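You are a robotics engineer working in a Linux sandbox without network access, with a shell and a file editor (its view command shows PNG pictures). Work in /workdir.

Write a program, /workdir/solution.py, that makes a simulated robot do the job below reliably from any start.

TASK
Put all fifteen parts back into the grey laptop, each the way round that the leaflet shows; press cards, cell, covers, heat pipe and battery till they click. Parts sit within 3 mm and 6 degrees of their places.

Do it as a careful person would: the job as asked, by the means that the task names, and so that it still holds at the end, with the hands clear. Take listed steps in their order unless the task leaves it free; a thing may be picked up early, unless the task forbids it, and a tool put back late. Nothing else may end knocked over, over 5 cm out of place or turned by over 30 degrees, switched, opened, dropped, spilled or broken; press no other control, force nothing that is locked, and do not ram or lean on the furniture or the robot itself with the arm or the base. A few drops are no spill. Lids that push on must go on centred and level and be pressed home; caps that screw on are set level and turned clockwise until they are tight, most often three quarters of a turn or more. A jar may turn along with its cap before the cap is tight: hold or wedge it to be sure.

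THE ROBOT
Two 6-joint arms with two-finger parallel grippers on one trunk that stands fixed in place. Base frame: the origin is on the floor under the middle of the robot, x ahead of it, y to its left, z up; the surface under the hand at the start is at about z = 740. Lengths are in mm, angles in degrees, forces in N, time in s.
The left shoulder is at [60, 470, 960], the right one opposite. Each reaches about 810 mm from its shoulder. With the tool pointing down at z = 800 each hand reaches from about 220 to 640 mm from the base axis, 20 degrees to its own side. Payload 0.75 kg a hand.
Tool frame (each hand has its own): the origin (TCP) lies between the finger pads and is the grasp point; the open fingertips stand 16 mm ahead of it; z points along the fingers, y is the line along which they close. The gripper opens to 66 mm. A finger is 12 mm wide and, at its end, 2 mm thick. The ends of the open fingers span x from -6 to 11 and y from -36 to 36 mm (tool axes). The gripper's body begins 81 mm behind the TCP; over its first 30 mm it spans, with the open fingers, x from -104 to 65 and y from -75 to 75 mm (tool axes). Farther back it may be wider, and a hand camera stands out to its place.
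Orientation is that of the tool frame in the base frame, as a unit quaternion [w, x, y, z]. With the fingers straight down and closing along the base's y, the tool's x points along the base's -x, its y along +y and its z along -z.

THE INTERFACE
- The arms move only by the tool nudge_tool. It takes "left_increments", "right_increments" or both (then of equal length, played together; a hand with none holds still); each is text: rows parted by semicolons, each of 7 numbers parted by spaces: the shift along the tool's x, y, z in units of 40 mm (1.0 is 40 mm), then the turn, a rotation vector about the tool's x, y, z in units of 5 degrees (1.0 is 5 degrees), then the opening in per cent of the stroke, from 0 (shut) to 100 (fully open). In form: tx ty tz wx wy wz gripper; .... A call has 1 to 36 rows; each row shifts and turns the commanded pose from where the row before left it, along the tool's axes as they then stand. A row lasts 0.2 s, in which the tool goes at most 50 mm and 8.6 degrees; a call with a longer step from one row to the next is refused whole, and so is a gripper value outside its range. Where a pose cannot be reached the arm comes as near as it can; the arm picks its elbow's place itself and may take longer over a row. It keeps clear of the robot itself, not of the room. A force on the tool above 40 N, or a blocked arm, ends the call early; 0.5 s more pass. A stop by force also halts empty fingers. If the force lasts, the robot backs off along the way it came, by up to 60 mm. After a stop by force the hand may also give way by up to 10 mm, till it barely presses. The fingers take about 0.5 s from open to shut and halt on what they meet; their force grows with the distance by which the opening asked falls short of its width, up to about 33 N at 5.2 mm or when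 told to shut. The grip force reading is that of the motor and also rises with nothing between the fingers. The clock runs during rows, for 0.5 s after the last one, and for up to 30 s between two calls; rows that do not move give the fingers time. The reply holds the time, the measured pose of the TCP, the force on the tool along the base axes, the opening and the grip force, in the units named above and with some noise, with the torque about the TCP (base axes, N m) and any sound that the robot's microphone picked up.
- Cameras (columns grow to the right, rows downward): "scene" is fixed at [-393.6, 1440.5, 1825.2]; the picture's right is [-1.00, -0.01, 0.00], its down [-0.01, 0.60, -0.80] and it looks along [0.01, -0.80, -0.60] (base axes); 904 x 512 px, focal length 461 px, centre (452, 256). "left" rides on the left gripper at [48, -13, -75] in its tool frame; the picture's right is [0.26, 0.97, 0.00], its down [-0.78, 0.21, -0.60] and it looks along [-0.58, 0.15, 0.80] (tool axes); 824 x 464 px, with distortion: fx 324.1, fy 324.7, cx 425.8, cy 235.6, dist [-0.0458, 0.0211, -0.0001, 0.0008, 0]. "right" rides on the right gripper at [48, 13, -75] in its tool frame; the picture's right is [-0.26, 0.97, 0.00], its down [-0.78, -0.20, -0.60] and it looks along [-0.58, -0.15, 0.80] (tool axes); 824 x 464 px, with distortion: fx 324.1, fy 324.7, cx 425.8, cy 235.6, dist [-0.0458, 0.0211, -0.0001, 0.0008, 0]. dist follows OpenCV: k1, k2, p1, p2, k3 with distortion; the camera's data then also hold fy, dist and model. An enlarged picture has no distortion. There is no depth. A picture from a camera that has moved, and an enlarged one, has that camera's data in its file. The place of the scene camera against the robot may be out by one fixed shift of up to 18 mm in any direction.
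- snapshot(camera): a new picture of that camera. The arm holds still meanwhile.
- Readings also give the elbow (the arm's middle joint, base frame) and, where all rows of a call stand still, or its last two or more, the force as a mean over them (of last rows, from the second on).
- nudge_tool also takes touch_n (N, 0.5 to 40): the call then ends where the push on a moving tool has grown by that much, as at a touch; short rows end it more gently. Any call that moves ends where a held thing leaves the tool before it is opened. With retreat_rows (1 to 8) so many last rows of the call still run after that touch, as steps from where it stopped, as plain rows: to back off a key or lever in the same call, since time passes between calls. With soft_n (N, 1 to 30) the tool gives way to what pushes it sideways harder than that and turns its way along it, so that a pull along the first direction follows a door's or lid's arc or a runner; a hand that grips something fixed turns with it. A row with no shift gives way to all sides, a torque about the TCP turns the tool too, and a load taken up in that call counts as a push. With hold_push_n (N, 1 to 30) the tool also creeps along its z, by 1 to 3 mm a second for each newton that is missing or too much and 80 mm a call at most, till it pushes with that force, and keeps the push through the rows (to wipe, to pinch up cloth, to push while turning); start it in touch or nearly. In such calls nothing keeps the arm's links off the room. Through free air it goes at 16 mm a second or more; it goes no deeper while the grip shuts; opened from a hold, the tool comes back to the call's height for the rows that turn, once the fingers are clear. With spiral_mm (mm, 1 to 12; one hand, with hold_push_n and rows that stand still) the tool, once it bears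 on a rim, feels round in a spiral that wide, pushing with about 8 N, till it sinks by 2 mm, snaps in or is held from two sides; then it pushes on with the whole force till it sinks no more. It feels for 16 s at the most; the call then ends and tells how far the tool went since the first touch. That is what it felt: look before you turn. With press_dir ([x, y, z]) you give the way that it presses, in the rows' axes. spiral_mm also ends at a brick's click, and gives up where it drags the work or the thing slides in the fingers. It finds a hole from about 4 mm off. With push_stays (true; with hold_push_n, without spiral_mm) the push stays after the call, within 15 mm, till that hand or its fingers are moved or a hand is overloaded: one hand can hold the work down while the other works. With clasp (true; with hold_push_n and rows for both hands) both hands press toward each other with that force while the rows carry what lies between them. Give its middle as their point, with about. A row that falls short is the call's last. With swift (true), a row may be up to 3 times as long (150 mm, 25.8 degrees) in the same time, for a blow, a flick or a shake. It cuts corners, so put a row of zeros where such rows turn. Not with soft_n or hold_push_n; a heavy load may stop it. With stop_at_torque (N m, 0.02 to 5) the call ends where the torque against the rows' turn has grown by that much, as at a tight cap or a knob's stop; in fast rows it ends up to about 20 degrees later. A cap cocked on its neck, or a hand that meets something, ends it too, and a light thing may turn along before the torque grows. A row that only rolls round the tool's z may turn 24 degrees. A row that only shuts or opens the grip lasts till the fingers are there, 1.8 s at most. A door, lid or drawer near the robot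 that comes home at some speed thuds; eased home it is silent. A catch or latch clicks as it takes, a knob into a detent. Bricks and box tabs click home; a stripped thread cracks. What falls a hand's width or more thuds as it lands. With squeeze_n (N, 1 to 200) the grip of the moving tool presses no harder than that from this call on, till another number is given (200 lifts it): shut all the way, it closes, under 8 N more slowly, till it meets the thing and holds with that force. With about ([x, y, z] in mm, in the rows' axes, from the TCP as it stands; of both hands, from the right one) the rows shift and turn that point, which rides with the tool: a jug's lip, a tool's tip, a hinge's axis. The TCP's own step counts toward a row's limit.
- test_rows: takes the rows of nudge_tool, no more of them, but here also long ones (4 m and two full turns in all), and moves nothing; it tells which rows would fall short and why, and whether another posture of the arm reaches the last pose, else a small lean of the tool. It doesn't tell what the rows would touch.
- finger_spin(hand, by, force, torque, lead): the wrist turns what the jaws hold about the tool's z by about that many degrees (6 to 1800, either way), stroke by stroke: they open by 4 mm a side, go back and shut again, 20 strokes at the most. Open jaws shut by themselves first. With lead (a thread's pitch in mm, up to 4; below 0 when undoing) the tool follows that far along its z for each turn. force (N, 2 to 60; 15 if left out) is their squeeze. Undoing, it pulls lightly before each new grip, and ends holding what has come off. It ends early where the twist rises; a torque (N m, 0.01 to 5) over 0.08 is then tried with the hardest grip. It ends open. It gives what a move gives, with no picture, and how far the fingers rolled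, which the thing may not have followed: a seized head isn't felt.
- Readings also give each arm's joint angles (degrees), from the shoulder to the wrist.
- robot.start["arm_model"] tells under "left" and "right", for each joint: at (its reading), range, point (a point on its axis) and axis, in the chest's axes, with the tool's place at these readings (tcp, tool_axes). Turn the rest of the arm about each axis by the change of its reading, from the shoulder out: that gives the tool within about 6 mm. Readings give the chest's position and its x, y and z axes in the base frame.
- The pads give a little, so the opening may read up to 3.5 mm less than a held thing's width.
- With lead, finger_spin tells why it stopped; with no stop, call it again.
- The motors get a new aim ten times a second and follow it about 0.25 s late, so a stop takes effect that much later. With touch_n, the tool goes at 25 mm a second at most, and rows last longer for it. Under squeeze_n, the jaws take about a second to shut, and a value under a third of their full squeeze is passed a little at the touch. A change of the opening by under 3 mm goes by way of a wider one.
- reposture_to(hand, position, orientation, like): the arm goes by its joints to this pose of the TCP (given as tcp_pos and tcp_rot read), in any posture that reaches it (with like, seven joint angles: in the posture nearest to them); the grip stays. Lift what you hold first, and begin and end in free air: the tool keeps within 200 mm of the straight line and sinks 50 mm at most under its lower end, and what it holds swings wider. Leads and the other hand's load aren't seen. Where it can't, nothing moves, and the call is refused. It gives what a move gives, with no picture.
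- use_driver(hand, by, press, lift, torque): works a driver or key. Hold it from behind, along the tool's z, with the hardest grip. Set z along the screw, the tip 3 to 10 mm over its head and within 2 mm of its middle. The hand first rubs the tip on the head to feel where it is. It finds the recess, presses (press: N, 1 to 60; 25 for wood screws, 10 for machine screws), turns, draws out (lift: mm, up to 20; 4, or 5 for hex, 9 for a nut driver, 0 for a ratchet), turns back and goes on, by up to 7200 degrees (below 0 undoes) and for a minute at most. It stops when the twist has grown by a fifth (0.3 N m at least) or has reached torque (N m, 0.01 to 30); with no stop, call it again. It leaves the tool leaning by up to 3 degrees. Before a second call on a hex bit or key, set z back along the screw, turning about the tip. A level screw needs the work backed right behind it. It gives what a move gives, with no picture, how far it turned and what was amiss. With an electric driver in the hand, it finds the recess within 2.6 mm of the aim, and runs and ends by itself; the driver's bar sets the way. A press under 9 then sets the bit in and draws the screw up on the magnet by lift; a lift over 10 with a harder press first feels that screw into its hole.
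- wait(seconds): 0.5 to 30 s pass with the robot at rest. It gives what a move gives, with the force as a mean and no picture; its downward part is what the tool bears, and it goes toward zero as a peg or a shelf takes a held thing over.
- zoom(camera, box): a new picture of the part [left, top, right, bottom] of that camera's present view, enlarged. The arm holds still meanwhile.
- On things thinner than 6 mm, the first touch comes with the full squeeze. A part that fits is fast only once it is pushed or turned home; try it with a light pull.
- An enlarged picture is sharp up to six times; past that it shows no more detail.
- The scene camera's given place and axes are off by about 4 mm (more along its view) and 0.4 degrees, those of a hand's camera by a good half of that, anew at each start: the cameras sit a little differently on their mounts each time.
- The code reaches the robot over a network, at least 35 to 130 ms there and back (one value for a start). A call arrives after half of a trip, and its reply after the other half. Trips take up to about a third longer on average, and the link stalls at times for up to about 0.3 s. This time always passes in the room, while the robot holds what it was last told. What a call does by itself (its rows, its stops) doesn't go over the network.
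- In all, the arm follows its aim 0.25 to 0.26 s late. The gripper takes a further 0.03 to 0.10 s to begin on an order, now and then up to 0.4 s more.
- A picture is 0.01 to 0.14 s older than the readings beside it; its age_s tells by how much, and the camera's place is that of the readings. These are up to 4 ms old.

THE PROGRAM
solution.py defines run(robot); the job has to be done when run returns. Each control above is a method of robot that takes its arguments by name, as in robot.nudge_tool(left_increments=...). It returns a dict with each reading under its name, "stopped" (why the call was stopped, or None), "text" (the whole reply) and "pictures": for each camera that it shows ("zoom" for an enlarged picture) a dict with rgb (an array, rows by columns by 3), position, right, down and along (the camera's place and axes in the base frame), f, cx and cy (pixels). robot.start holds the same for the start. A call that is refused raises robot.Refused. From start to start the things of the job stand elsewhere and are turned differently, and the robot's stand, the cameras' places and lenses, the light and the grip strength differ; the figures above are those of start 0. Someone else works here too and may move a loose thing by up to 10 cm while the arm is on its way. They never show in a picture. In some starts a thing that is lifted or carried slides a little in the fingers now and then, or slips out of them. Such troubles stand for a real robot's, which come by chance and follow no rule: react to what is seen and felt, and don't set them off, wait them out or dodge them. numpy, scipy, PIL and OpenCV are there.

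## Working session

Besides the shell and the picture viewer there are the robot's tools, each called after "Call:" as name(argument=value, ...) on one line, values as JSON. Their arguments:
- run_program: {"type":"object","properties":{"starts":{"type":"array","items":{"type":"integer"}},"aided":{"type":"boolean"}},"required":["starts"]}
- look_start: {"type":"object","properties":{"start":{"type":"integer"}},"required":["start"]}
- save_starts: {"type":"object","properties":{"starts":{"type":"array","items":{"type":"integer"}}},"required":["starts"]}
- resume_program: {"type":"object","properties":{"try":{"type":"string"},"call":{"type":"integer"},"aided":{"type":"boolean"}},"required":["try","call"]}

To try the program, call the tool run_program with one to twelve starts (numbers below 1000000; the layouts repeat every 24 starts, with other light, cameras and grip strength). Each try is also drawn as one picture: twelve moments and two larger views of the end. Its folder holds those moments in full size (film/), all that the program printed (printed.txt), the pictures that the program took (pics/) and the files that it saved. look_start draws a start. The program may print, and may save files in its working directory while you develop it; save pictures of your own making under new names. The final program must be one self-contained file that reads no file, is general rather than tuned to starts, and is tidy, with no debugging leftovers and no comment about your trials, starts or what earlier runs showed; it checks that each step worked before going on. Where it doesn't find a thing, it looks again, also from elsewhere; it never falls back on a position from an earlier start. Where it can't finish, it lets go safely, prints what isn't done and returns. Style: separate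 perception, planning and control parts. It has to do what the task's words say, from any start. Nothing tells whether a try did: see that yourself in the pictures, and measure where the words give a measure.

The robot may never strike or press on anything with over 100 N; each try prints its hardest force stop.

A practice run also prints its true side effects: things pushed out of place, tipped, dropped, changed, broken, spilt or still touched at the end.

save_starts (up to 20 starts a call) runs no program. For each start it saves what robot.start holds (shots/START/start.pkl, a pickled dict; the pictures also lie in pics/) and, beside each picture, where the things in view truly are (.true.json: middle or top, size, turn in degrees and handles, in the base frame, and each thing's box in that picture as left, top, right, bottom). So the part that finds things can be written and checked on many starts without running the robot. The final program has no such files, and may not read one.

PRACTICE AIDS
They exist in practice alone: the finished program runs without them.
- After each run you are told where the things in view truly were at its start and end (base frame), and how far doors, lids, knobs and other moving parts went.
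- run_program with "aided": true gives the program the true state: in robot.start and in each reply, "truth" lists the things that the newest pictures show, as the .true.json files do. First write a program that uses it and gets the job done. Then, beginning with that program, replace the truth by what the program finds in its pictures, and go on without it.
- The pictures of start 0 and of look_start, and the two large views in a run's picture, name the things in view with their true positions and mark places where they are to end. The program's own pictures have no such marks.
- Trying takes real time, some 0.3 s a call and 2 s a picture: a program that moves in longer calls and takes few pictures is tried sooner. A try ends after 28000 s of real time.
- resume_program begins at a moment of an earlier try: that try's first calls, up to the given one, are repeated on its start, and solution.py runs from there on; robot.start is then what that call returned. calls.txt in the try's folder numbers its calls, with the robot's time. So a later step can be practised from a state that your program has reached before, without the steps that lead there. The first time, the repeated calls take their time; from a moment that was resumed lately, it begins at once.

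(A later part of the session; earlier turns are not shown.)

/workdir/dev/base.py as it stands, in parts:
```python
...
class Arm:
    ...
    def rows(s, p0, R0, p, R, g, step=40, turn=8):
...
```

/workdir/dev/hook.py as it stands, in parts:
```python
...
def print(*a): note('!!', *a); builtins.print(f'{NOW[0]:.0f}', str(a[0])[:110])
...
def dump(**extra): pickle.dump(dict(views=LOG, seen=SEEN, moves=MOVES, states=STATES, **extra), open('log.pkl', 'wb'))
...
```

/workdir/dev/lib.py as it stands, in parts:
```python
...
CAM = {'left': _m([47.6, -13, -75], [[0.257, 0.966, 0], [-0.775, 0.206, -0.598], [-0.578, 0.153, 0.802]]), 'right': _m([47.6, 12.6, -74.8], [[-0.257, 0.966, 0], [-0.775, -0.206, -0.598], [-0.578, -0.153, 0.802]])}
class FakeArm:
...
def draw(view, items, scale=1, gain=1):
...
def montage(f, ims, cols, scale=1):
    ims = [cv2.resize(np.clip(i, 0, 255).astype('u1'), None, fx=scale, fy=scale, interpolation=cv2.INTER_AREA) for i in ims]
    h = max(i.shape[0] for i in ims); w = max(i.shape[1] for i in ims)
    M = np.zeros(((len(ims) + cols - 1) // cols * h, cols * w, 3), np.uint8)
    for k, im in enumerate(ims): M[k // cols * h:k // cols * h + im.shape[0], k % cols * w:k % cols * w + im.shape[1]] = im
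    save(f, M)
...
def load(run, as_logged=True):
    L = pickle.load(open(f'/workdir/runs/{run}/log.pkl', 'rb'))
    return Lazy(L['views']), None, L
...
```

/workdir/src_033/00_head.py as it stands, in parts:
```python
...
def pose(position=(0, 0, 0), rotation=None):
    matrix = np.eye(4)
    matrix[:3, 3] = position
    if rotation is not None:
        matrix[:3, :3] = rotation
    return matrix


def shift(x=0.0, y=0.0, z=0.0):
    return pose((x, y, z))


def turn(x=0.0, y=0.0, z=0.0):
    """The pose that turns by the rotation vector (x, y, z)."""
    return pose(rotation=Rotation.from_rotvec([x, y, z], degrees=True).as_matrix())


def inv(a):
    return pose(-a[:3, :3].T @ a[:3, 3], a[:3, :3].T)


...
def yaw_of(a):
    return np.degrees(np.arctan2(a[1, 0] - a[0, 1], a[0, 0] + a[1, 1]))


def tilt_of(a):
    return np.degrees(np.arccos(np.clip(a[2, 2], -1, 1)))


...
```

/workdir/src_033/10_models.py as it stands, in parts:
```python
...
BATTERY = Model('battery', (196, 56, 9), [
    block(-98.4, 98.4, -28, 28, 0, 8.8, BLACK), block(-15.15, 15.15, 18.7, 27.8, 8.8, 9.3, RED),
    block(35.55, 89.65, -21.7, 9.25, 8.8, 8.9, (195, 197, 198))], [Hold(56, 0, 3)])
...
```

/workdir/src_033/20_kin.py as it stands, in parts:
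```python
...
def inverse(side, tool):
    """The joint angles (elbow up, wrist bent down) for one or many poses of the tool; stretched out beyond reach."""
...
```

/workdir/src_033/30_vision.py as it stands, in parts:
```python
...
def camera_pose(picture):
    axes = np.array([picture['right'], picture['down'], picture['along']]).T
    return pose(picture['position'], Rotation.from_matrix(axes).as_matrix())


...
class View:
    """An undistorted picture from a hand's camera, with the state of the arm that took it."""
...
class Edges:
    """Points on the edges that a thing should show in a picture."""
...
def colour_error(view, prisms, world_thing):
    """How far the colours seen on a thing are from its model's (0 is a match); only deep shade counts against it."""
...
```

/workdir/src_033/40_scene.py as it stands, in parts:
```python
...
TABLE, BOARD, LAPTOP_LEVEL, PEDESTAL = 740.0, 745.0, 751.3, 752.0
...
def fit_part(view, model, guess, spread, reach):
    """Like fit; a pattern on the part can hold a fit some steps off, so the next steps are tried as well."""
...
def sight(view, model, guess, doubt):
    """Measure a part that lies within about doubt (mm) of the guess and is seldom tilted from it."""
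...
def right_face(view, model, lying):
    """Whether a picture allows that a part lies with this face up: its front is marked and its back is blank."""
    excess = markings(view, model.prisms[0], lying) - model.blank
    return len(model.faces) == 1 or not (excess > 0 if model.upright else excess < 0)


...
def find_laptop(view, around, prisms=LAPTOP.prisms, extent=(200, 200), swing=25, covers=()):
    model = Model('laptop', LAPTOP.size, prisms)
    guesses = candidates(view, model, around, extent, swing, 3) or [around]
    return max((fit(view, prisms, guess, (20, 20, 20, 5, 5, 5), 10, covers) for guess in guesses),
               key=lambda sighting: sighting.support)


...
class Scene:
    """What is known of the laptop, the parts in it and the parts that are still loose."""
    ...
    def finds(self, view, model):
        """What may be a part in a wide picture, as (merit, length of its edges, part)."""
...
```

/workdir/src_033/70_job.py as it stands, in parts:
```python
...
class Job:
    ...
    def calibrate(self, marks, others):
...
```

```bash
cd /workdir; export OMP_NUM_THREADS=1; python - <<'E'
import cv2,numpy as np
t=[]
for n in (962,964,968,1023,1025,1145,1147,1149,1674):
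    im=cv2.resize(cv2.imread(f'runs/033_start160/pics/{n}_zoom.png'),(550,310),interpolation=cv2.INTER_AREA); cv2.putText(im,str(n),(3,15),0,0.5,(0,255,255),2); t.append(im)
cv2.imwrite('/tmp/a.png',np.vstack([np.hstack(t[k:k+3]) for k in (0,3,6)]))
E
cat src/30_vision.py; cat runs/033_start160/pics/968_zoom.json
```

```text
# ---------------------------------------------------------------- perception: pictures and edges

FAINT = 7.0         # the step in brightness from which an edge counts
BLEACHED = 238.0    # the brightness from which a picture shows little more than white
# Where a fit starts from, as shares of its reach.
SCATTERED = np.vstack([np.zeros(6), 2 * qmc.Halton(6, seed=0).random(47) - 1]) * [1, 1, 0.5, 0.4, 0.4, 0.6]


def camera_pose(picture):
    axes = np.array([picture['right'], picture['down'], picture['along']]).T
    return pose(picture['position'], Rotation.from_matrix(axes).as_matrix())


def lens_matrix(picture):
    f = picture['f']
    return np.array([[f, 0, picture['cx'] - 0.5], [0, picture.get('fy', f), picture['cy'] - 0.5], [0, 0, 1]])


def project(lens, camera_thing, points):
    rays = apply(camera_thing, points) @ lens.T
    return rays[..., :2] / np.maximum(rays[..., 2:], 2.0)


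def sample(image, pixels, mode=cv2.INTER_LINEAR, beyond=0):
    return cv2.remap(image, np.ascontiguousarray(pixels, np.float32), None, mode, borderValue=beyond)


def paint(image, pixels, value):
    cv2.fillConvexPoly(image, cv2.convexHull((np.clip(pixels, -8000, 8000) * 16).astype(np.int32)), value, shift=4)


class View:
    """An undistorted picture from a hand's camera, with the state of the arm that took it."""

    def __init__(self, picture, arm, joints, gap):
        self.image, self.lens = np.asarray(picture['rgb'], np.float32), lens_matrix(picture)
        self.arm, self.joints, self.gap = arm, joints, gap
        self.locate()

    def locate(self):
        """Work out the camera's pose and what the fingers hide from the arm's present calibration."""
        self.tool = forward(self.arm.side, self.joints + self.arm.offsets)
        self.camera = self.tool @ self.arm.mount
        hidden = np.zeros(self.image.shape[:2], np.uint8)
        for piece in finger_pieces(self.gap):
            paint(hidden, project(self.lens, inv(self.arm.mount), piece), 1)
        self.hidden = cv2.dilate(hidden, np.ones((7, 7)))

    def pixels(self, world_thing, points):
        return project(self.lens, inv(self.camera) @ world_thing, points)

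    def labels(self, prisms, world_thing, covers=()):
        """Per pixel, the number of the prism seen there: -1 for none, -2 where something is in the way."""
        labels = np.full(self.hidden.shape, -1, np.int16)
        for k in np.argsort([prism.high for prism in prisms], kind='stable'):
            paint(labels, self.pixels(world_thing, prisms[k].corners()), int(k))
        for model, world_cover in covers:
            for prism in model.prisms:
                paint(labels, self.pixels(world_cover, prism.corners()), -2)
        labels[self.hidden > 0] = -2
        return labels


@dataclass
class Edges:
    """Points on the edges that a thing should show in a picture."""
    points: np.ndarray
    pixels: np.ndarray
    normals: np.ndarray
    contrasts: np.ndarray   # expected colour step from outside to inside; zero where it is unknown
    insides: np.ndarray     # the colour that the picture shows inside
    lines: np.ndarray       # whether it is a thin line rather than a step
    lengths: np.ndarray


def expected_edges(view, prisms, world_thing, covers=()):
    labels = view.labels(prisms, world_thing, covers)
    eye = (inv(world_thing) @ view.camera)[:3, 3]
    spacing = 3 * abs(eye[2]) / view.lens[0, 0]
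    colours = np.array([prism.colour for prism in prisms], float)
    rows = []
    for k, prism in enumerate(prisms):
        if prism.border is None:
            continue
        sides = np.roll(prism.outline, -1, 0) - prism.outline
        lengths = np.linalg.norm(sides, axis=1)
        counts = np.maximum(1, lengths // spacing).astype(int)
        side = np.repeat(np.arange(len(sides)), counts)
        share = (np.arange(len(side)) - (np.cumsum(counts) - counts)[side] + 0.5) / counts[side]
        start, along = prism.outline[side], sides[side] / lengths[side, None]
        flank = ((eye[:2] - start) * along[:, ::-1] * [1, -1]).sum(1) > 0
        height = np.where(flank & (colours[k].mean() < 135), prism.low, prism.high)
        rows.append(np.c_[start + share[:, None] * sides[side], height, along, np.zeros(len(side)),
                          np.full(len(side), k), (lengths / counts)[side], flank & (height > prism.low + 0.5)])
    rows = np.vstack(rows)
    points, owner, rim = rows[:, :3], rows[:, 6].astype(int), rows[:, 8] > 0
    pixels = view.pixels(world_thing, points)
    along = view.pixels(world_thing, points + 0.1 * rows[:, 3:6]) - pixels
    normals = along[:, ::-1] * [-1, 1] / np.linalg.norm(along, axis=1, keepdims=True).clip(1e-9)
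    across = pixels[:, None] + np.array([-1.5, 2, 5])[:, None] * normals[:, None]
    inner, outer, far = sample(labels, across, cv2.INTER_NEAREST, -2).T
    lines = np.array([prism.border == 'line' for prism in prisms])[owner]
    beside = np.where((rim & (outer == owner))[:, None], 0.6 * colours[owner], colours[outer.clip(0)])
    contrasts = np.where(lines[:, None], 100, np.where((outer >= 0)[:, None], colours[owner] - beside, 0))
    bleached = (sample(view.image, across[:, :2]).mean(2).min(1) > BLEACHED) & (np.abs(contrasts).max(1) < 60)
    distinct = (outer == -1) | ((np.abs(contrasts).max(1) > 12) & ~bleached)
    shown = (inner == owner) & (outer != -2) & (far != -2) & distinct
    for k in np.unique(owner[shown & (outer == -1)]):
        seen = view.image[::3, ::3][labels[::3, ::3] == k]
        if len(seen) and likeness(seen := np.median(seen, axis=0), colours[k]) > 0.005:
            colours[k] = seen
    return Edges(*(values[shown] for values in (points, pixels, normals, contrasts, colours[owner], lines, rows[:, 7])))


def likeness(colours, others):
    """From 1 for equal colours down to 0; a change of hue counts for more than light and shade."""
    ratios = np.log((colours + 25) / (others + 25))
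    shade = ratios.mean(-1, keepdims=True)
    return 1 / (1 + (shade[..., 0] / 0.5) ** 2 + ((ratios - shade) ** 2).sum(-1) / 0.14 ** 2) ** 2


def measure_edges(image, edges, reach):
    """The likeliest places of each edge within reach: how many pixels farther out, and how likely (0 to 1)."""
    steps = np.arange(-math.ceil(reach) - 3, math.ceil(reach) + 3.1, 0.5)
    line = edges.pixels[:, None] + steps[None, :, None] * edges.normals[:, None]
    aside = (edges.normals[:, ::-1] * [1, -1])[:, None]
    profile = sum(sample(image, line + s * aside) for s in (-1.5, -0.5, 0.5, 1.5)) / 4
    deep, inner, centre, outer, beyond = (profile[:, 5 + k:len(steps) - 5 + k] for k in (-5, -2, 0, 2, 5))
    slopes = np.where(edges.lines[:, None, None], centre - np.maximum(deep, beyond), inner - outer)
    sizes = np.linalg.norm(edges.contrasts, axis=1, keepdims=True)
    strength = np.where(sizes > 0, np.einsum('nsc,nc->ns', slopes, edges.contrasts / sizes.clip(1e-6)),
                        np.linalg.norm(slopes, axis=2))
    before, middle, after = strength[:, :-2], strength[:, 1:-1], strength[:, 2:]
    peaks = (middle * ((middle >= before) & (middle > after))).clip(0)
    peaks *= np.where(sizes > 0, 1, likeness(deep[:, 1:-1], edges.insides[:, None]))
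    row, best = np.arange(len(peaks))[:, None], np.argsort(-peaks)[:, :4]
    a, b, c, peaks = before[row, best], middle[row, best], after[row, best], peaks[row, best]
    offsets = steps[best + 6] + 0.25 * np.clip((a - c) / np.minimum(a - 2 * b + c, -1e-6), -1, 1)
    return offsets, np.clip(peaks / FAINT - 0.5, 0, 1) * np.sqrt(peaks / peaks[:, :1].clip(1e-6))


def align(image, lens, camera_thing, edges, reach, camera_guess, spread, starts=1):
    """The pose that best puts the edges on those in the image, held to the guess by its spread (mm, degrees).

    Also returns the share of the edges that the image bears out.
    """
    rays = apply(camera_thing, edges.points)
    slant = (edges.normals * (lens[:2, 2] - edges.pixels)).sum(1)
    pull = np.c_[edges.normals * lens[0, 0], slant] / rays[:, 2:] @ camera_thing[:3, :3]
    slopes = np.c_[pull, np.radians(np.cross(edges.points, pull))]
    scale = lens[0, 0] / rays[:, 2]
    offsets, weights = measure_edges(image, edges, max(3.0, reach * np.median(scale)))
    back = inv(camera_thing) @ camera_guess
    home = np.r_[back[:3, 3], rotvec(back)]
    steps = SCATTERED[:starts] * np.minimum(2.5 * spread, 0.85 * reach / np.abs(slopes / scale[:, None]).max(0))
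    for width in np.r_[np.geomspace(max(reach / 4, 0.4), 0.4, 5), 0.4]:
        tolerance = np.maximum(width * scale, 1.0)
        misses = offsets - (steps @ slopes.T)[..., None]
        shares = weights / (1 + np.square(np.square(misses / tolerance[:, None])))
        choice = shares.argmax(2)[..., None]
        share, target = (np.take_along_axis(values, choice, 2)[..., 0] for values in (shares, offsets[None]))
        weighted = slopes.T * (share * edges.lengths / 8 / (tolerance / 2.5) ** 2)[:, None]
        steps = np.linalg.solve(weighted @ slopes + np.diag(spread ** -2),
                                weighted @ target[..., None] + (home / spread ** 2)[:, None])[..., 0]
    supports = share @ edges.lengths / edges.lengths.sum()
    best = np.argmax(supports - 0.004 * (((steps - home) / spread) ** 2).sum(1))
    return camera_thing @ shift(*steps[best, :3]) @ turn(*steps[best, 3:]), supports[best]


@dataclass
class Sighting:
    pose: np.ndarray
    support: float = 0.0    # the share of the expected edges that the picture shows
    length: float = 0.0     # the length of the expected edges


def fit(view, prisms, guess, spread, reach, covers=()):
    """Refine a thing's pose by its edges, which lie within reach (mm) of where the guess puts them."""
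    camera_thing = camera_guess = inv(view.camera) @ guess
    for within, starts in ((reach, len(SCATTERED)), (max(reach / 2, 1.5), 12), (1.5, 1)):
        edges = expected_edges(view, prisms, view.camera @ camera_thing, covers)
        if len(edges.points) < 12:
            return Sighting(guess)
        camera_thing, support = align(view.image, view.lens, camera_thing, edges, within, camera_guess,
                                      np.array(spread, float), starts)
    return Sighting(view.camera @ camera_thing, support, edges.lengths.sum())


def colour_error(view, prisms, world_thing):
    """How far the colours seen on a thing are from its model's (0 is a match); only deep shade counts against it."""
    labels = view.labels(prisms, world_thing)
    gains, squares, weights = np.geomspace(0.4, 1.6, 37), [], []
    for colour in {prism.colour for prism in prisms if np.ptp(prism.outline, axis=0).max() > 3}:
        seen = view.image[np.isin(labels, [k for k, prism in enumerate(prisms) if prism.colour == colour])]
        if len(seen) > 5:
            expected = np.minimum(np.outer(gains, np.add(colour, 25)), 250 + 25)
            squares.append((np.log((np.median(seen, axis=0) + 25) / expected) ** 2).mean(1))
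            weights.append(len(seen) ** 0.5)
    if not weights:
        return 1.0
    return float(np.min(np.average(squares, axis=0, weights=weights) ** 0.5 + 0.2 * np.log(0.7 / gains).clip(0)))


def markings(view, face, world_thing):
    """How strongly print, holes and chips stand out in the middle of a prism's top; nan if it is hardly in view."""
    corner, cell, patch = face.outline.min(0), 0.4, np.ones((7, 7))
    xs, ys = (np.arange(low, high, cell) for low, high in zip(corner, face.outline.max(0)))
    pixels = view.pixels(world_thing, np.dstack([*np.meshgrid(xs, ys), np.full((len(ys), len(xs)), face.high)]))
    shades = cv2.GaussianBlur(np.log(sample(view.image, pixels).mean(2) + 25), (0, 0), 0.8)
    marks = np.maximum(cv2.morphologyEx(shades, cv2.MORPH_BLACKHAT, patch),
                       cv2.morphologyEx(shades, cv2.MORPH_GRADIENT, patch) / 5)
    middle = np.zeros(shades.shape, np.uint8)
    paint(middle, (0.7 * face.outline - corner) / cell, 1)
    middle &= cv2.erode(sample(1 - view.hidden, pixels, cv2.INTER_NEAREST), np.ones((9, 9)))
    return np.percentile(marks[middle > 0], 97) if middle.sum() > 300 else math.nan


# ---------------------------------------------------------------- perception: search

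def edge_directions(image, blur, floor):
    """Per pixel, the edge's direction at twice its angle, as a complex number no longer than 1."""
    logs = np.log(image + 25)
    slopes = cv2.Sobel(logs, cv2.CV_32F, 1, 0, scale=1 / 8) + 1j * cv2.Sobel(logs, cv2.CV_32F, 0, 1, scale=1 / 8)
    doubled = (slopes ** 2).sum(2)
    sums = cv2.GaussianBlur(np.dstack([doubled.real, doubled.imag, (np.abs(slopes) ** 2).sum(2)]), (0, 0), blur)
    return (sums[..., 0] + 1j * sums[..., 1]) / (sums[..., 2] + floor ** 2)


@functools.cache
def outline_of(model):
    """Points on a model's edges as seen from above, with their doubled directions, both as complex numbers."""
    cell = max(0.4, model.radius / 150)
    half = int(model.radius * 1.1 / cell) + 5
    image = np.full((2 * half + 1, 2 * half + 1, 3), 0 if model.prisms[0].colour[0] > 100 else 255, np.float32)
    for prism in sorted(model.prisms, key=lambda prism: prism.high):
        if np.ptp(prism.outline, axis=0).max() > 3:
            paint(image, prism.outline / cell + half, prism.colour)
    directions = edge_directions(image, 0.7, 0.03)
    rows, columns = np.nonzero(np.abs(directions) > 0.7)
    return ((columns - half) + 1j * (rows - half)) * cell, directions[rows, columns] / len(rows)


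def candidates(view, model, plane, extent, swing, count):
    """Likely poses of a model that lies on a plane, within extent of its origin and swing of its turn."""
    cell = float(np.clip(max(model.radius / 30, max(extent) / 250), 0.9, 3.0))
    halves = [int((size + model.radius) / cell) + 3 for size in extent]
    fine = 2 if cell < 2 else 3
    xs, ys = [(np.arange(2 * half * fine) - (fine - 1) / 2) * cell / fine - half * cell for half in halves]
    top = max(prism.high for prism in model.prisms) - 1
    pixels = view.pixels(plane, np.dstack([*np.meshgrid(xs, ys), np.full((len(ys), len(xs)), top)]))
    shown = cv2.erode(sample(1 - view.hidden, pixels, cv2.INTER_NEAREST), np.ones((2 * fine + 1, 2 * fine + 1)))
    field = (edge_directions(sample(view.image, pixels), 0.8 * fine, 0.035 / fine) * shown)[::fine, ::fine]
    shape = [scipy.fft.next_fast_len(n) for n in field.shape]
    spectrum = scipy.fft.fft2(field.astype(np.complex64), shape)
    points, directions = outline_of(model)
    step, margin = np.degrees(2.2 * cell / model.radius), int(model.radius / cell)
    swing = min(swing, model.period / 2)
    peaks = []
    for angle in np.linspace(-swing, swing, 1 + 2 * math.ceil(swing / step)):
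        spin = np.exp(1j * np.radians(angle))
        template, turned = np.zeros(shape, np.complex64), points * spin / cell
        np.add.at(template, tuple(np.round([turned.imag, turned.real]).astype(int)), directions * spin ** 2)
        scores = scipy.fft.ifft2(spectrum * scipy.fft.fft2(template).conj()).real
        scores = scores[margin:field.shape[0] - margin, margin:field.shape[1] - margin]
        for _ in range(3):
            row, column = np.unravel_index(scores.argmax(), scores.shape)
            peaks.append((scores[row, column], xs[(column + margin) * fine], ys[(row + margin) * fine], angle))
            scores[max(row - 8, 0):row + 9, max(column - 8, 0):column + 9] = -1
    chosen = []
    for score, x, y, angle in sorted(peaks, reverse=True):
        known = any(math.hypot(x - a, y - b) < 6 * cell and abs(wrap(angle - c, model.period or 1)) < 20
                    for a, b, c in chosen)
        if len(chosen) < count and score > 0.1 and not known:
            chosen.append((x, y, angle))
    return [plane @ shift(x, y) @ turn(z=angle) for x, y, angle in chosen]
{"position": [287.7, 343.6, 899.8], "right": [-0.9775, -0.2008, 0.0643], "down": [-0.1873, 0.967, 0.1731], "along": [-0.097, 0.1572, -0.9827], "f": 315.9, "cx": 422.6, "cy": 233.4, "age_s": 0.121}
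```

View /tmp/a.png

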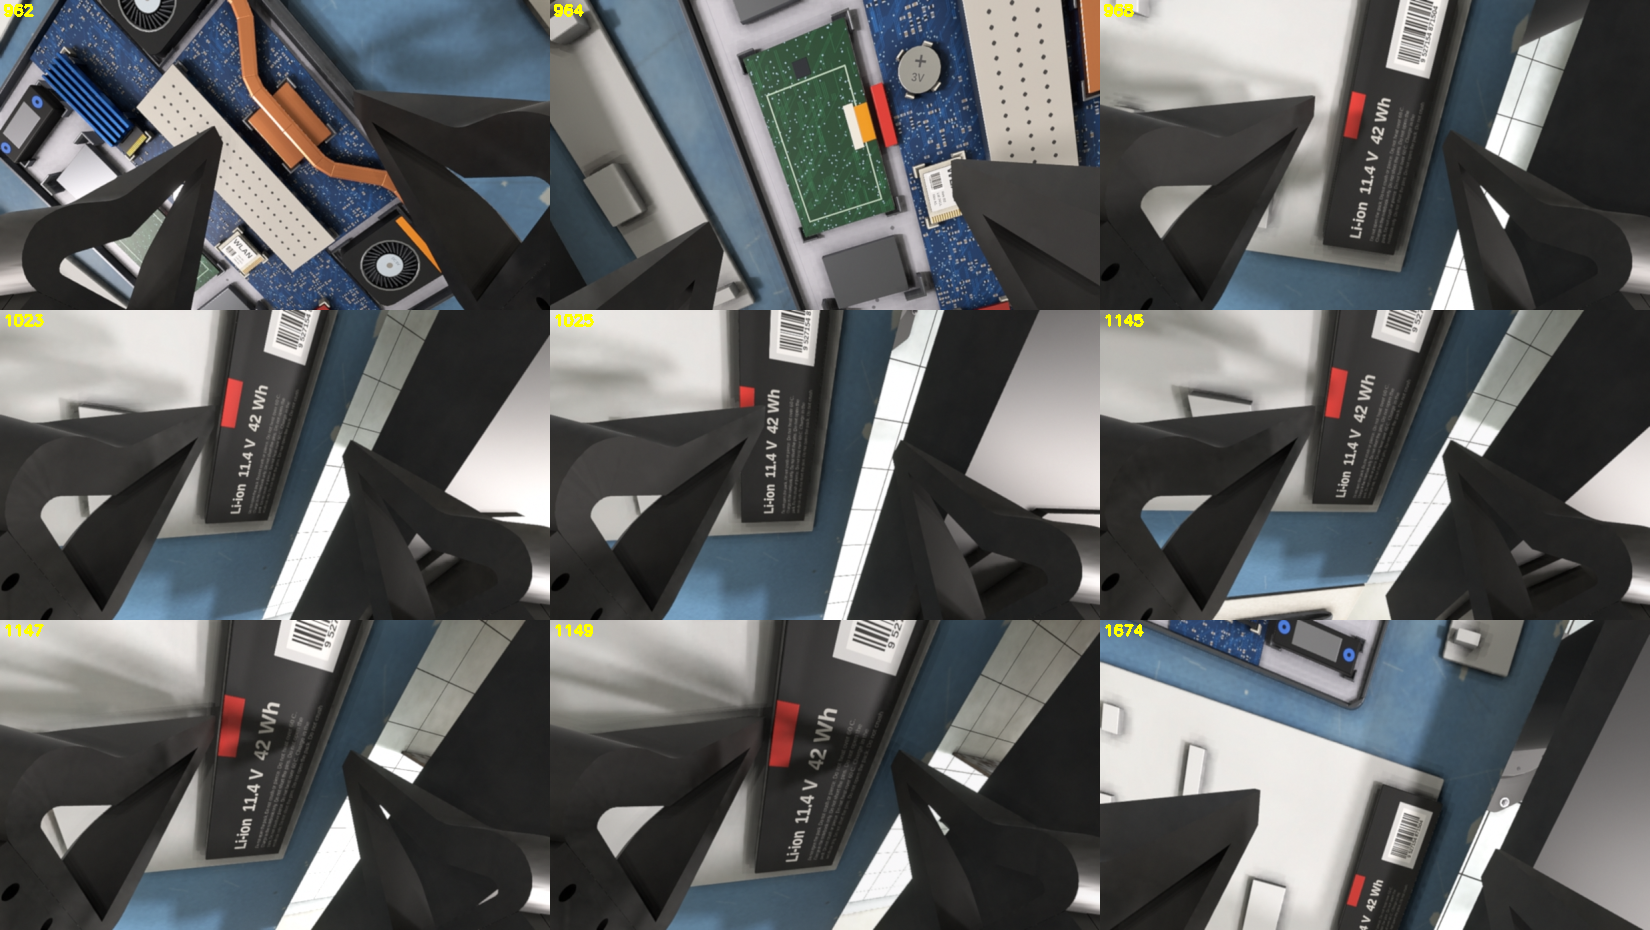

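```bash
cd /workdir; export OMP_NUM_THREADS=1; cat src/35_calib.py | head -70; ls runs/033_start160/pics | grep png | sort -n | head -24 | tr '\n' ' '; cat > dev/clean.py <<'E'
"Rebuild views of a clean run from its pictures."
exec(open('/workdir/dev/lib.py').read())
class Clean:
    def __init__(s, run):
        s.dir = f'/workdir/runs/{run}/pics/'; s.arms = {k: FakeArm(k) for k in ('right', 'left')}
        s.numbers = sorted(int(os.path.basename(f).split('_')[0]) for f in glob.glob(s.dir + '*zoom.json'))
        cache = f'/tmp/cal_{run}.pkl'
        if os.path.exists(cache):
            d, s.laptop = pickle.load(open(cache, 'rb'))
            for k, a in s.arms.items(): a.offsets, a.mount = d[k]
            return
        V = [s.view(n, 'right' if k < 8 else 'left') for k, n in enumerate(s.numbers[:15])]
        marks = V[:5] + V[8:12]; sweeps = V[5:8] + V[12:]
        job = Job.__new__(Job); job.arms = s.arms
        job.scene = Scene(find_laptop(V[0], shift(520, 40, LAPTOP_LEVEL) @ turn(z=-90)).pose); job.calibrate(marks, sweeps); s.laptop = job.scene.laptop
        pickle.dump(({k: (a.offsets, a.mount) for k, a in s.arms.items()}, s.laptop), open(cache, 'wb'))
    def view(s, n, side, gap=66):
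        p = json.load(open(f'{s.dir}{n:03d}_zoom.json')); p['rgb'] = cv2.imread(f'{s.dir}{n:03d}_zoom.png')[..., ::-1]
        v = View(p, s.arms[side], inverse(side, camera_pose(p) @ inv(CAM[side])), gap); v.number = n; return v
E
cat > /tmp/b.py <<'E'
exec(open('/workdir/dev/clean.py').read())
C=Clean('033_start160'); print(C.laptop[:3,3],[a.offsets for a in C.arms.values()])
sc=Scene(C.laptop); ims=[]
for n in C.numbers[12:15]+[970,972,974,978,1159,1161,1163]:
    v=C.view(n,'left'); F=sorted(sc.finds(v,BATTERY),key=lambda f:-f[0])[:1]
    for val,L,p in F:
        s=fit_part(v,BATTERY,p.pose,(4,4,4,2,2,2),8)
        print(n,f'{val:.2f} {L:.0f}',p.pose[:3,3],f'yaw {yaw_of(p.pose):.0f} tilt {tilt_of(p.pose):.0f} | sup {s.support:.2f} col {colour_error(v,BATTERY.prisms,s.pose):.2f}',s.pose[:3,3], f'{tilt_of(s.pose):.1f}')
        if n in (41,970,1159): ims.append(draw(v,[(BATTERY.prisms,s.pose)]))
        if n==41: G=p.pose
for n in (968,1023,1145):
    v=C.view(n,'left'); s=sight(v,BATTERY,G,5); print(n,f'{s.support:.2f} {s.length:.0f} col {colour_error(v,BATTERY.prisms,s.pose):.2f}',s.pose[:3,3],f'{tilt_of(s.pose):.1f}',right_face(v,BATTERY,s.pose)); ims.append(draw(v,[(BATTERY.prisms,s.pose)]))
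montage('/tmp/a.png',ims,2)
E
time python /tmp/b.py
```

```text
# ---------------------------------------------------------------- perception: calibration

def finger_edges(lens, mount, gap, size):
    """The outline of both fingers near their tips, which stands dark against whatever lies behind."""
    points, normals = [], []
    for blade in finger_pieces(gap, [FINGER_BLADE]):
        pixels = project(lens, inv(mount), blade)
        hull = cv2.convexHull(pixels.astype(np.float32), returnPoints=False)[:, 0]
        for a, b in zip(hull, np.roll(hull, -1)):
            along = pixels[b] - pixels[a]
            line = np.linspace(blade[a], blade[b], int(norm(blade[b] - blade[a]) * 2) + 2)[1:-1]
            points += [point for point in line if point[2] > -15]
            normals += [np.array([along[1], -along[0]]) / norm(along)] * (len(points) - len(normals))
    points, normals = np.array(points), np.array(normals)
    pixels = project(lens, inv(mount), points)
    inside = ((pixels > 8) & (pixels < np.array(size) - 8)).all(1)
    count = inside.sum()
    return Edges(points[inside], pixels[inside], normals[inside], -np.ones((count, 3)), np.zeros((count, 3)),
                 np.zeros(count, bool), np.ones(count))


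def calibrate_mount(arm, views):
    """Find where the camera truly sits, from the fingers in pictures that share one framing."""
    image, lens, gap = np.mean([view.image for view in views], axis=0), views[0].lens, views[0].gap
    size, logs = image.shape[1::-1], np.log(image.mean(2) + 10)
    edges = finger_edges(lens, arm.mount, gap, size)
    crossings = np.array([-8, -3, 3, 8])[:, None] * edges.normals[:, None]

    def contrast(mount):
        sides = sample(logs, project(lens, inv(mount), edges.points)[:, None] + crossings, beyond=np.nan)
        return np.nansum(np.minimum(sides[:, 2:] - sides[:, :2], 0.5))

    mount = arm.mount
    for across, along in ((np.linspace(-11, 11, 23), np.linspace(-16, 16, 17)),
                          (np.linspace(-1, 1, 9), np.linspace(-3, 3, 13))):
        mount = max((mount @ shift(*by) for by in itertools.product(across, across, along)), key=contrast)
    guess = mount
    for reach in (3, 1.5, 1):
        camera_tool, support = align(image, lens, inv(mount), finger_edges(lens, mount, gap, size), reach, inv(guess),
                                     np.array([5, 5, 5, 0.1, 0.1, 0.1]), len(SCATTERED))
        mount = inv(camera_tool)
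    if support < 0.7:
        raise Trouble(f'the {arm.side} camera does not show the fingers')
    arm.mount = mount


def calibrate_joints(arms, sightings, world_laptop):
    """Fit the arms' joint offsets and the laptop's pose to (view, camera_laptop) pairs; returns that pose."""
    marks = np.array([[x, y, 0] for x in (-120, 120) for y in (-80, 80)])
    spread = np.r_[np.tile([1.0, 1.0, 1.0, 3.0, 3.0, 3.0], len(arms)), 50, 50, 3, 10]

    def unpack(values):
        return dict(zip(arms, values[:-4].reshape(-1, 6))), world_laptop @ shift(*values[-4:-1]) @ turn(z=values[-1])

    def misses(values):
        offsets, laptop = unpack(values)
        return np.array([apply(forward(view.arm.side, view.joints + offsets[view.arm]) @ view.arm.mount @ seen, marks)
                         - apply(laptop, marks) for view, seen in sightings])

    best = least_squares(lambda values: np.r_[misses(values).ravel() / 1.2, values / spread],
                         np.zeros(len(spread)), loss='soft_l1').x
    offsets, laptop = unpack(best)
    for arm in arms:
        arm.offsets = offsets[arm]
    return laptop
000_left.png 000_right.png 000_scene.png 004_zoom.png 006_zoom.png 009_zoom.png 012_zoom.png 014_zoom.png 017_zoom.png 019_zoom.png 022_zoom.png 026_zoom.png 028_zoom.png 031_zoom.png 033_zoom.png 036_zoom.png 038_zoom.png 041_zoom.png 044_zoom.png 046_zoom.png 049_zoom.png 053_zoom.png 058_zoom.png 062_zoom.png [444.6   26.95 750.04] [array([-0.88,  0.04, -0.14,  0.55,  2.22, -2.79]), array([-0.14, -0.03,  0.04,  0.62, -0.28,  2.13])]
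36 -0.18 724 [522.57 368.43 749.65] yaw -89 tilt 0 | sup 0.39 col 0.58 [522.5  368.34 747.85] 3.5
38 0.49 501 [271.86 343.94 748.17] yaw -89 tilt 0 | sup 0.69 col 0.20 [272.06 343.94 746.43] 5.4
41 0.58 754 [272.73 345.54 751.4 ] yaw -89 tilt 0 | sup 0.73 col 0.15 [272.76 345.58 749.45] 3.6
970 0.59 725 [275.73 342.2  745.57] yaw -88 tilt 0 | sup 0.64 col 0.05 [275.71 342.2  743.57] 0.9
972 0.25 617 [265.49 341.99 745.04] yaw -89 tilt 0 | sup 0.49 col 0.24 [265.42 341.95 742.69] 6.1
974 0.68 549 [274.36 341.79 752.  ] yaw -88 tilt 23 | sup 0.74 col 0.06 [274.41 341.76 753.75] 23.4
978 0.45 306 [279.52 405.78 742.39] yaw 92 tilt 0 | sup 0.68 col 0.25 [278.99 405.61 739.6 ] 2.9
1159 0.67 722 [259.05 340.71 744.97] yaw -88 tilt 0 | sup 0.81 col 0.13 [259.08 340.71 743.01] 3.3
1161 0.57 625 [259.87 340.9  746.72] yaw -88 tilt 0 | sup 0.70 col 0.14 [259.46 340.98 744.3 ] 1.7
1163 0.62 550 [260.38 340.39 746.35] yaw -88 tilt 0 | sup 0.77 col 0.15 [260.38 340.38 744.48] 3.1
968 0.68 553 col 0.05 [275.75 341.91 760.8 ] 1.0 True
1023 0.75 504 col 0.10 [272.98 341.85 749.46] 15.1 True
1145 0.76 466 col 0.09 [276.39 336.58 758.29] 1.1 True
real	0m10.547s
user	0m10.451s
sys	0m0.180s
```

View /tmp/a.png

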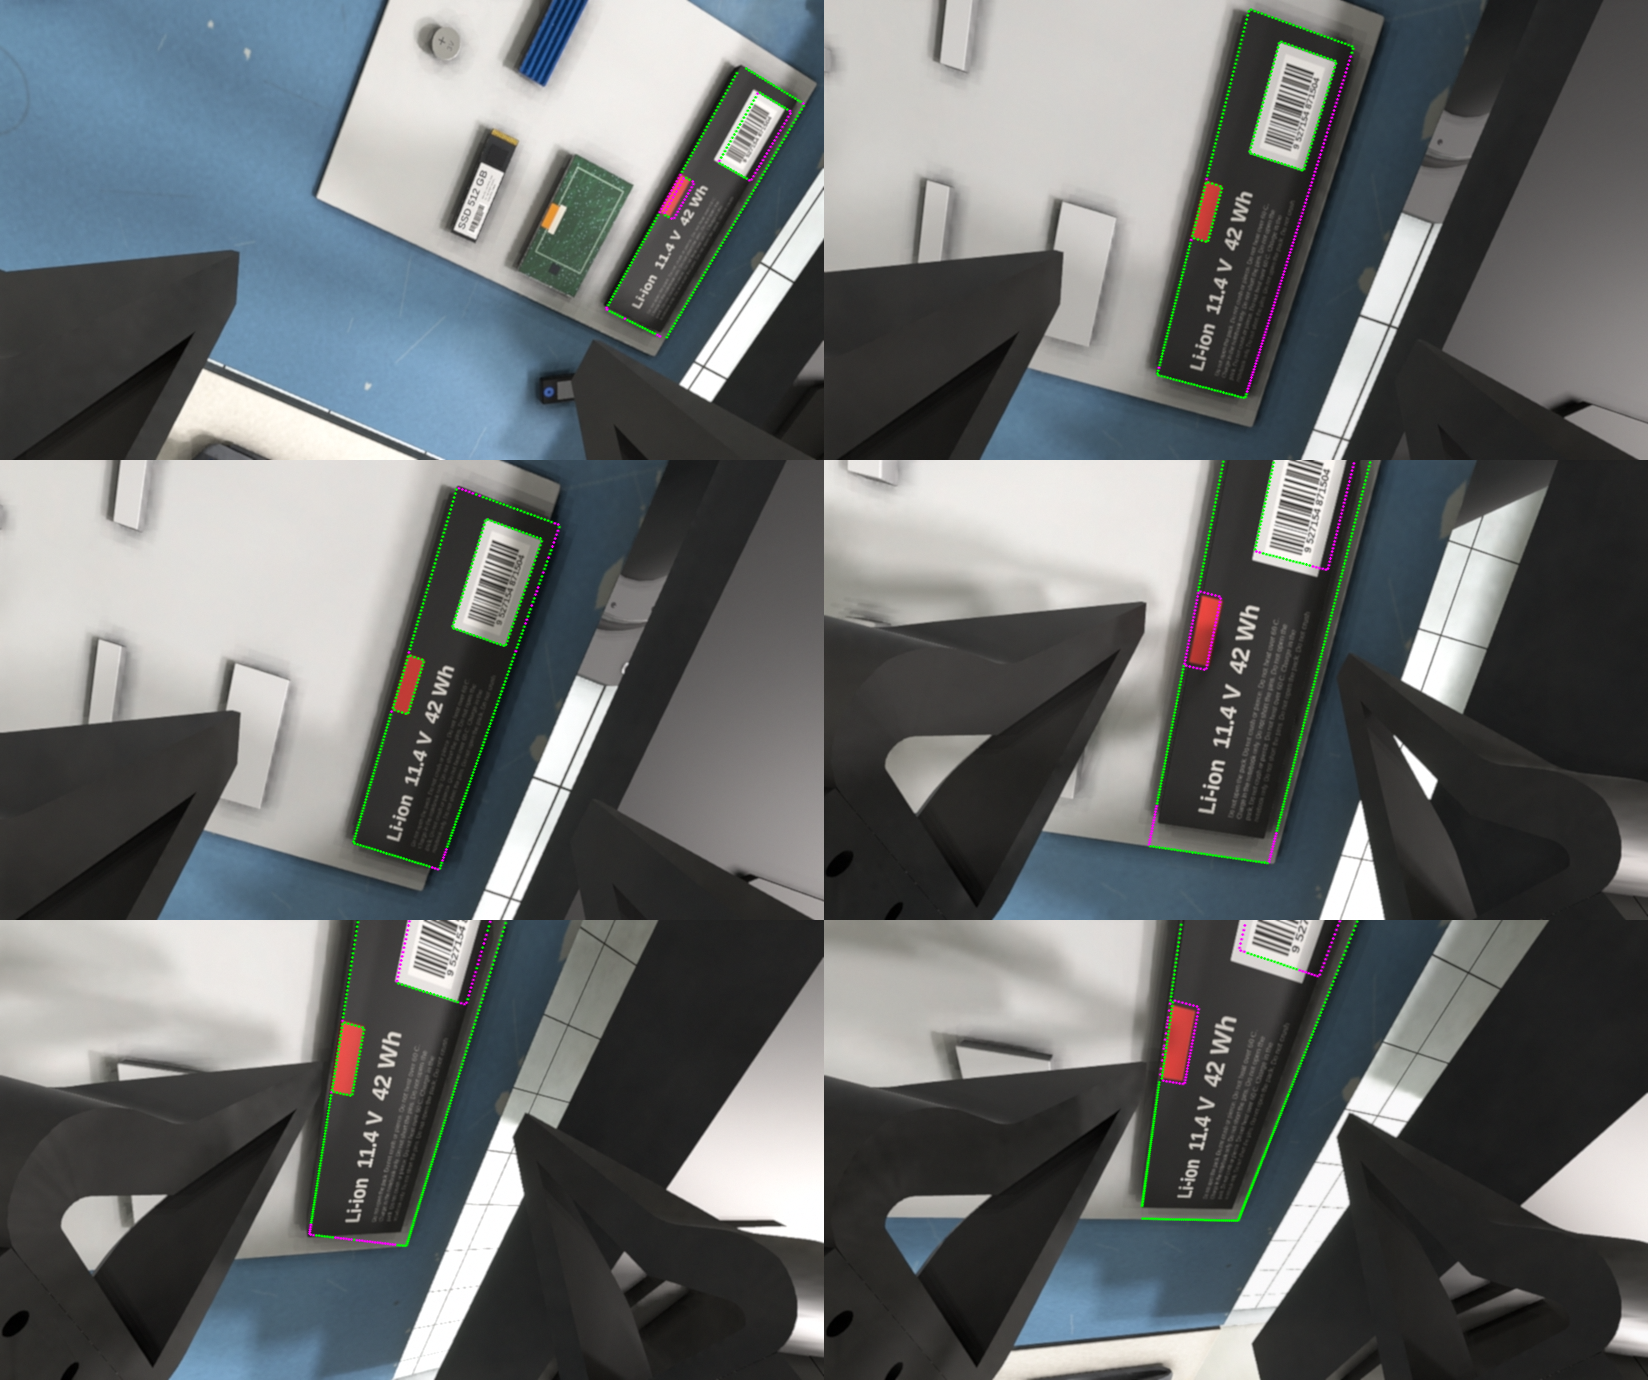

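```bash
cd /workdir; export OMP_NUM_THREADS=1; python - <<'E'
import cv2,numpy as np
np.set_printoptions(linewidth=250)
for n,y,x0,x1 in ((970,250,455,490),(968,250,470,510),(1145,250,440,480)):
    im=cv2.imread(f'runs/033_start160/pics/{n}_zoom.png')[...,::-1]; print(n); print(im[y,x0:x1].T)
E
ls runs/*/log.pkl | sed 's/_start.*//' | uniq -c | tail -14; du -sh runs
```

```text
970
[[57 45 34 29 28 27 28 29 28 27 26 25 25 27 27 31 35 39 43 45 53 60 62 63 63 65 66 70 80 82 58 29 18 20 21]
 [55 44 33 29 28 27 28 28 27 26 25 24 24 26 27 31 35 39 43 45 53 59 61 61 61 64 65 69 78 81 59 32 24 27 29]
 [52 41 30 26 25 24 26 26 25 25 24 23 23 25 26 29 34 37 40 43 50 55 58 58 59 61 62 65 74 77 57 34 28 33 36]]
968
[[29 30 30 31 33 34 35 38 43 47 49 51 54 62 68 69 69 68 72 75 63 37 23 24 26 28 33 37 38 37 40 42 41 41 42 41 43 44 43 44]
 [28 29 29 30 32 33 34 37 42 46 48 51 53 61 66 67 67 67 71 74 63 39 26 29 33 36 42 47 49 49 52 55 55 54 55 54 56 57 57 57]
 [27 27 27 27 30 31 32 35 39 43 45 47 50 57 63 64 64 63 67 71 61 40 29 34 39 43 50 55 58 59 62 65 65 65 66 65 66 67 66 67]]
1145
[[45 46 48 50 50 49 50 49 48 48 47 47 49 52 52 51 51 51 53 54 54 53 53 54 53 52 53 51 52 53 52 53 53 53 54 54 54 53 54 54]
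 [56 58 62 63 64 63 63 62 61 60 59 61 63 65 67 66 66 66 67 68 69 67 66 67 67 65 65 64 65 66 66 65 65 65 66 66 67 66 66 66]
 [65 66 70 72 74 74 75 73 71 70 69 71 73 75 76 75 76 76 77 78 78 76 76 76 75 74 75 73 73 74 74 74 74 74 74 73 73 72 72 71]]
      3 runs/016
     11 runs/017
     12 runs/018
     12 runs/019
     12 runs/020
     12 runs/021
      1 runs/022
      1 runs/023
     12 runs/024
     12 runs/025
      8 runs/026
     12 runs/027
     12 runs/028
     12 runs/031
7.6G	runs
```

```bash
cd /workdir; export OMP_NUM_THREADS=1; rm -rf /tmp/sA /tmp/sB; cp -r src /tmp/sA; cp -r src /tmp/sB; python - <<'E'
def sub(f,a,b):
    s=open(f).read(); assert s.count(a)==1,(f,a); open(f,'w').write(s.replace(a,b))
sub('/tmp/sA/30_vision.py',"    return Edges(*(values[shown]","    if prisms is BATTERY.prisms: rows[:, 7] *= np.where(owner > 0, 1.7, 0.68)\n    return Edges(*(values[shown]")
sub('/tmp/sB/30_vision.py',"    row, best = np.arange","    peaks *= np.where((sizes == 0) & (edges.insides.mean(1, keepdims=True) < 70) & (slopes.sum(2)[:, 1:-1] > 0), 0.2, 1)\n    row, best = np.arange")
E
cat > /tmp/b2.py <<'E'
exec(open('/workdir/dev/clean.py').read())
C=Clean('033_start160'); sc=Scene(C.laptop)
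for n in [38,41,970,972,974,1030,1032,1034,1092,1094,1096,1159,1161,1163]:
    v=C.view(n,'left'); F=sorted(sc.finds(v,BATTERY),key=lambda f:-f[0])[:1]
    for val,L,p in F:
        print(n,f'{val:.2f} {L:.0f}',p.pose[:3,3].round(),f'yaw {yaw_of(p.pose):.0f} tilt {tilt_of(p.pose):.0f}',end=' | ')
        if n==41: G=p.pose
print()
for n in (968,1023,1025,1084,1086,1145,1147,1149):
    v=C.view(n,'left'); s=sight(v,BATTERY,G,5); print(n,f'{s.support:.2f} {s.length:.0f} col {colour_error(v,BATTERY.prisms,s.pose):.2f}',s.pose[:3,3],f'{tilt_of(s.pose):.1f}')
E
(SRC=/tmp/sA python /tmp/b2.py > /tmp/oA & SRC=/tmp/sB python /tmp/b2.py > /tmp/oB; wait); python /tmp/b2.py; echo A; cat /tmp/oA; echo B; cat /tmp/oB
```

```text
38 0.49 501 [272. 344. 748.] yaw -89 tilt 0 | 41 0.58 754 [273. 346. 751.] yaw -89 tilt 0 | 970 0.59 725 [276. 342. 746.] yaw -88 tilt 0 | 972 0.25 617 [265. 342. 745.] yaw -89 tilt 0 | 974 0.68 549 [274. 342. 752.] yaw -88 tilt 23 | 1030 0.59 705 [275. 342. 746.] yaw -88 tilt 0 | 1032 0.54 573 [275. 342. 745.] yaw -88 tilt 0 | 1034 0.68 546 [275. 342. 752.] yaw -88 tilt 23 | 1092 0.25 724 [266. 342. 746.] yaw -88 tilt 0 | 1094 0.55 589 [275. 342. 745.] yaw -88 tilt 0 | 1096 0.63 550 [274. 343. 750.] yaw -88 tilt 16 | 1159 0.67 722 [259. 341. 745.] yaw -88 tilt 0 | 1161 0.57 625 [260. 341. 747.] yaw -88 tilt 0 | 1163 0.62 550 [260. 340. 746.] yaw -88 tilt 0 | 
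968 0.68 553 col 0.05 [275.75 341.91 760.8 ] 1.0
1023 0.75 504 col 0.10 [272.98 341.85 749.46] 15.1
1025 0.66 429 col 0.03 [275.77 341.14 745.11] 0.6
1084 0.77 462 col 0.09 [273.56 341.58 749.07] 12.4
1086 0.67 429 col 0.03 [275.94 341.37 745.22] 0.5
1145 0.76 466 col 0.09 [276.39 336.58 758.29] 1.1
1147 0.78 469 col 0.11 [275.67 337.67 752.84] 0.4
1149 0.76 463 col 0.09 [276.19 333.81 751.24] 1.2
A
38 0.55 569 [276. 344. 746.] yaw -89 tilt 0 | 41 0.63 767 [275. 344. 745.] yaw -88 tilt 0 | 970 0.70 746 [276. 342. 745.] yaw -88 tilt 0 | 972 0.68 590 [275. 342. 745.] yaw -88 tilt 0 | 974 0.73 626 [275. 343. 748.] yaw -88 tilt 12 | 1030 0.70 733 [276. 342. 746.] yaw -88 tilt 0 | 1032 0.67 594 [275. 342. 745.] yaw -88 tilt 0 | 1034 0.73 623 [275. 344. 748.] yaw -88 tilt 0 | 1092 0.70 745 [276. 342. 746.] yaw -88 tilt 0 | 1094 0.68 601 [275. 342. 745.] yaw -88 tilt 0 | 1096 0.74 627 [275. 343. 748.] yaw -88 tilt 0 | 1159 0.73 745 [259. 341. 745.] yaw -88 tilt 0 | 1161 0.68 622 [259. 341. 745.] yaw -88 tilt 0 | 1163 0.71 628 [260. 341. 746.] yaw -88 tilt 0 | 
968 0.71 599 col 0.04 [275.47 341.53 744.74] 0.7
1023 0.82 522 col 0.07 [275.31 341.45 744.38] 0.9
1025 0.75 416 col 0.03 [275.76 341.16 744.78] 0.5
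1084 0.83 464 col 0.06 [275.55 341.72 744.3 ] 0.9
1086 0.76 419 col 0.03 [275.93 341.39 744.93] 0.4
1145 0.84 478 col 0.04 [275.32 341.42 743.96] 0.4
1147 0.91 474 col 0.08 [275.45 341.5  744.46] 1.1
1149 0.94 482 col 0.06 [275.54 341.47 744.4 ] 1.0
B
38 0.29 544 [285. 344. 749.] yaw -89 tilt 0 | 41 0.58 754 [273. 346. 751.] yaw -89 tilt 0 | 970 0.43 721 [284. 343. 746.] yaw -88 tilt 0 | 972 0.39 559 [284. 343. 746.] yaw -88 tilt 0 | 974 0.58 572 [281. 342. 752.] yaw -88 tilt 15 | 1030 0.48 703 [276. 342. 746.] yaw -88 tilt 0 | 1032 0.60 584 [276. 345. 752.] yaw -89 tilt 0 | 1034 0.52 552 [277. 342. 746.] yaw -88 tilt 0 | 1092 0.44 713 [284. 343. 746.] yaw -88 tilt 0 | 1094 0.60 587 [275. 342. 745.] yaw -88 tilt 0 | 1096 0.59 573 [281. 342. 752.] yaw -88 tilt 15 | 1159 0.37 722 [268. 341. 746.] yaw -88 tilt 0 | 1161 0.51 599 [259. 341. 745.] yaw -88 tilt 0 | 1163 0.46 549 [260. 341. 746.] yaw -88 tilt 0 | 
968 0.60 567 col 0.05 [275.51 345.43 760.31] 1.4
1023 0.75 505 col 0.09 [274.48 341.75 749.64] 8.3
1025 0.66 427 col 0.03 [275.77 341.14 745.06] 0.6
1084 0.72 445 col 0.09 [274.72 337.62 748.75] 7.6
1086 0.67 429 col 0.03 [275.94 341.37 745.19] 0.5
1145 0.70 466 col 0.05 [275.64 341.15 751.89] 3.3
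1147 0.84 486 col 0.08 [274.87 341.72 743.44] 0.7
1149 0.73 496 col 0.06 [275.44 341.53 744.15] 0.8
```

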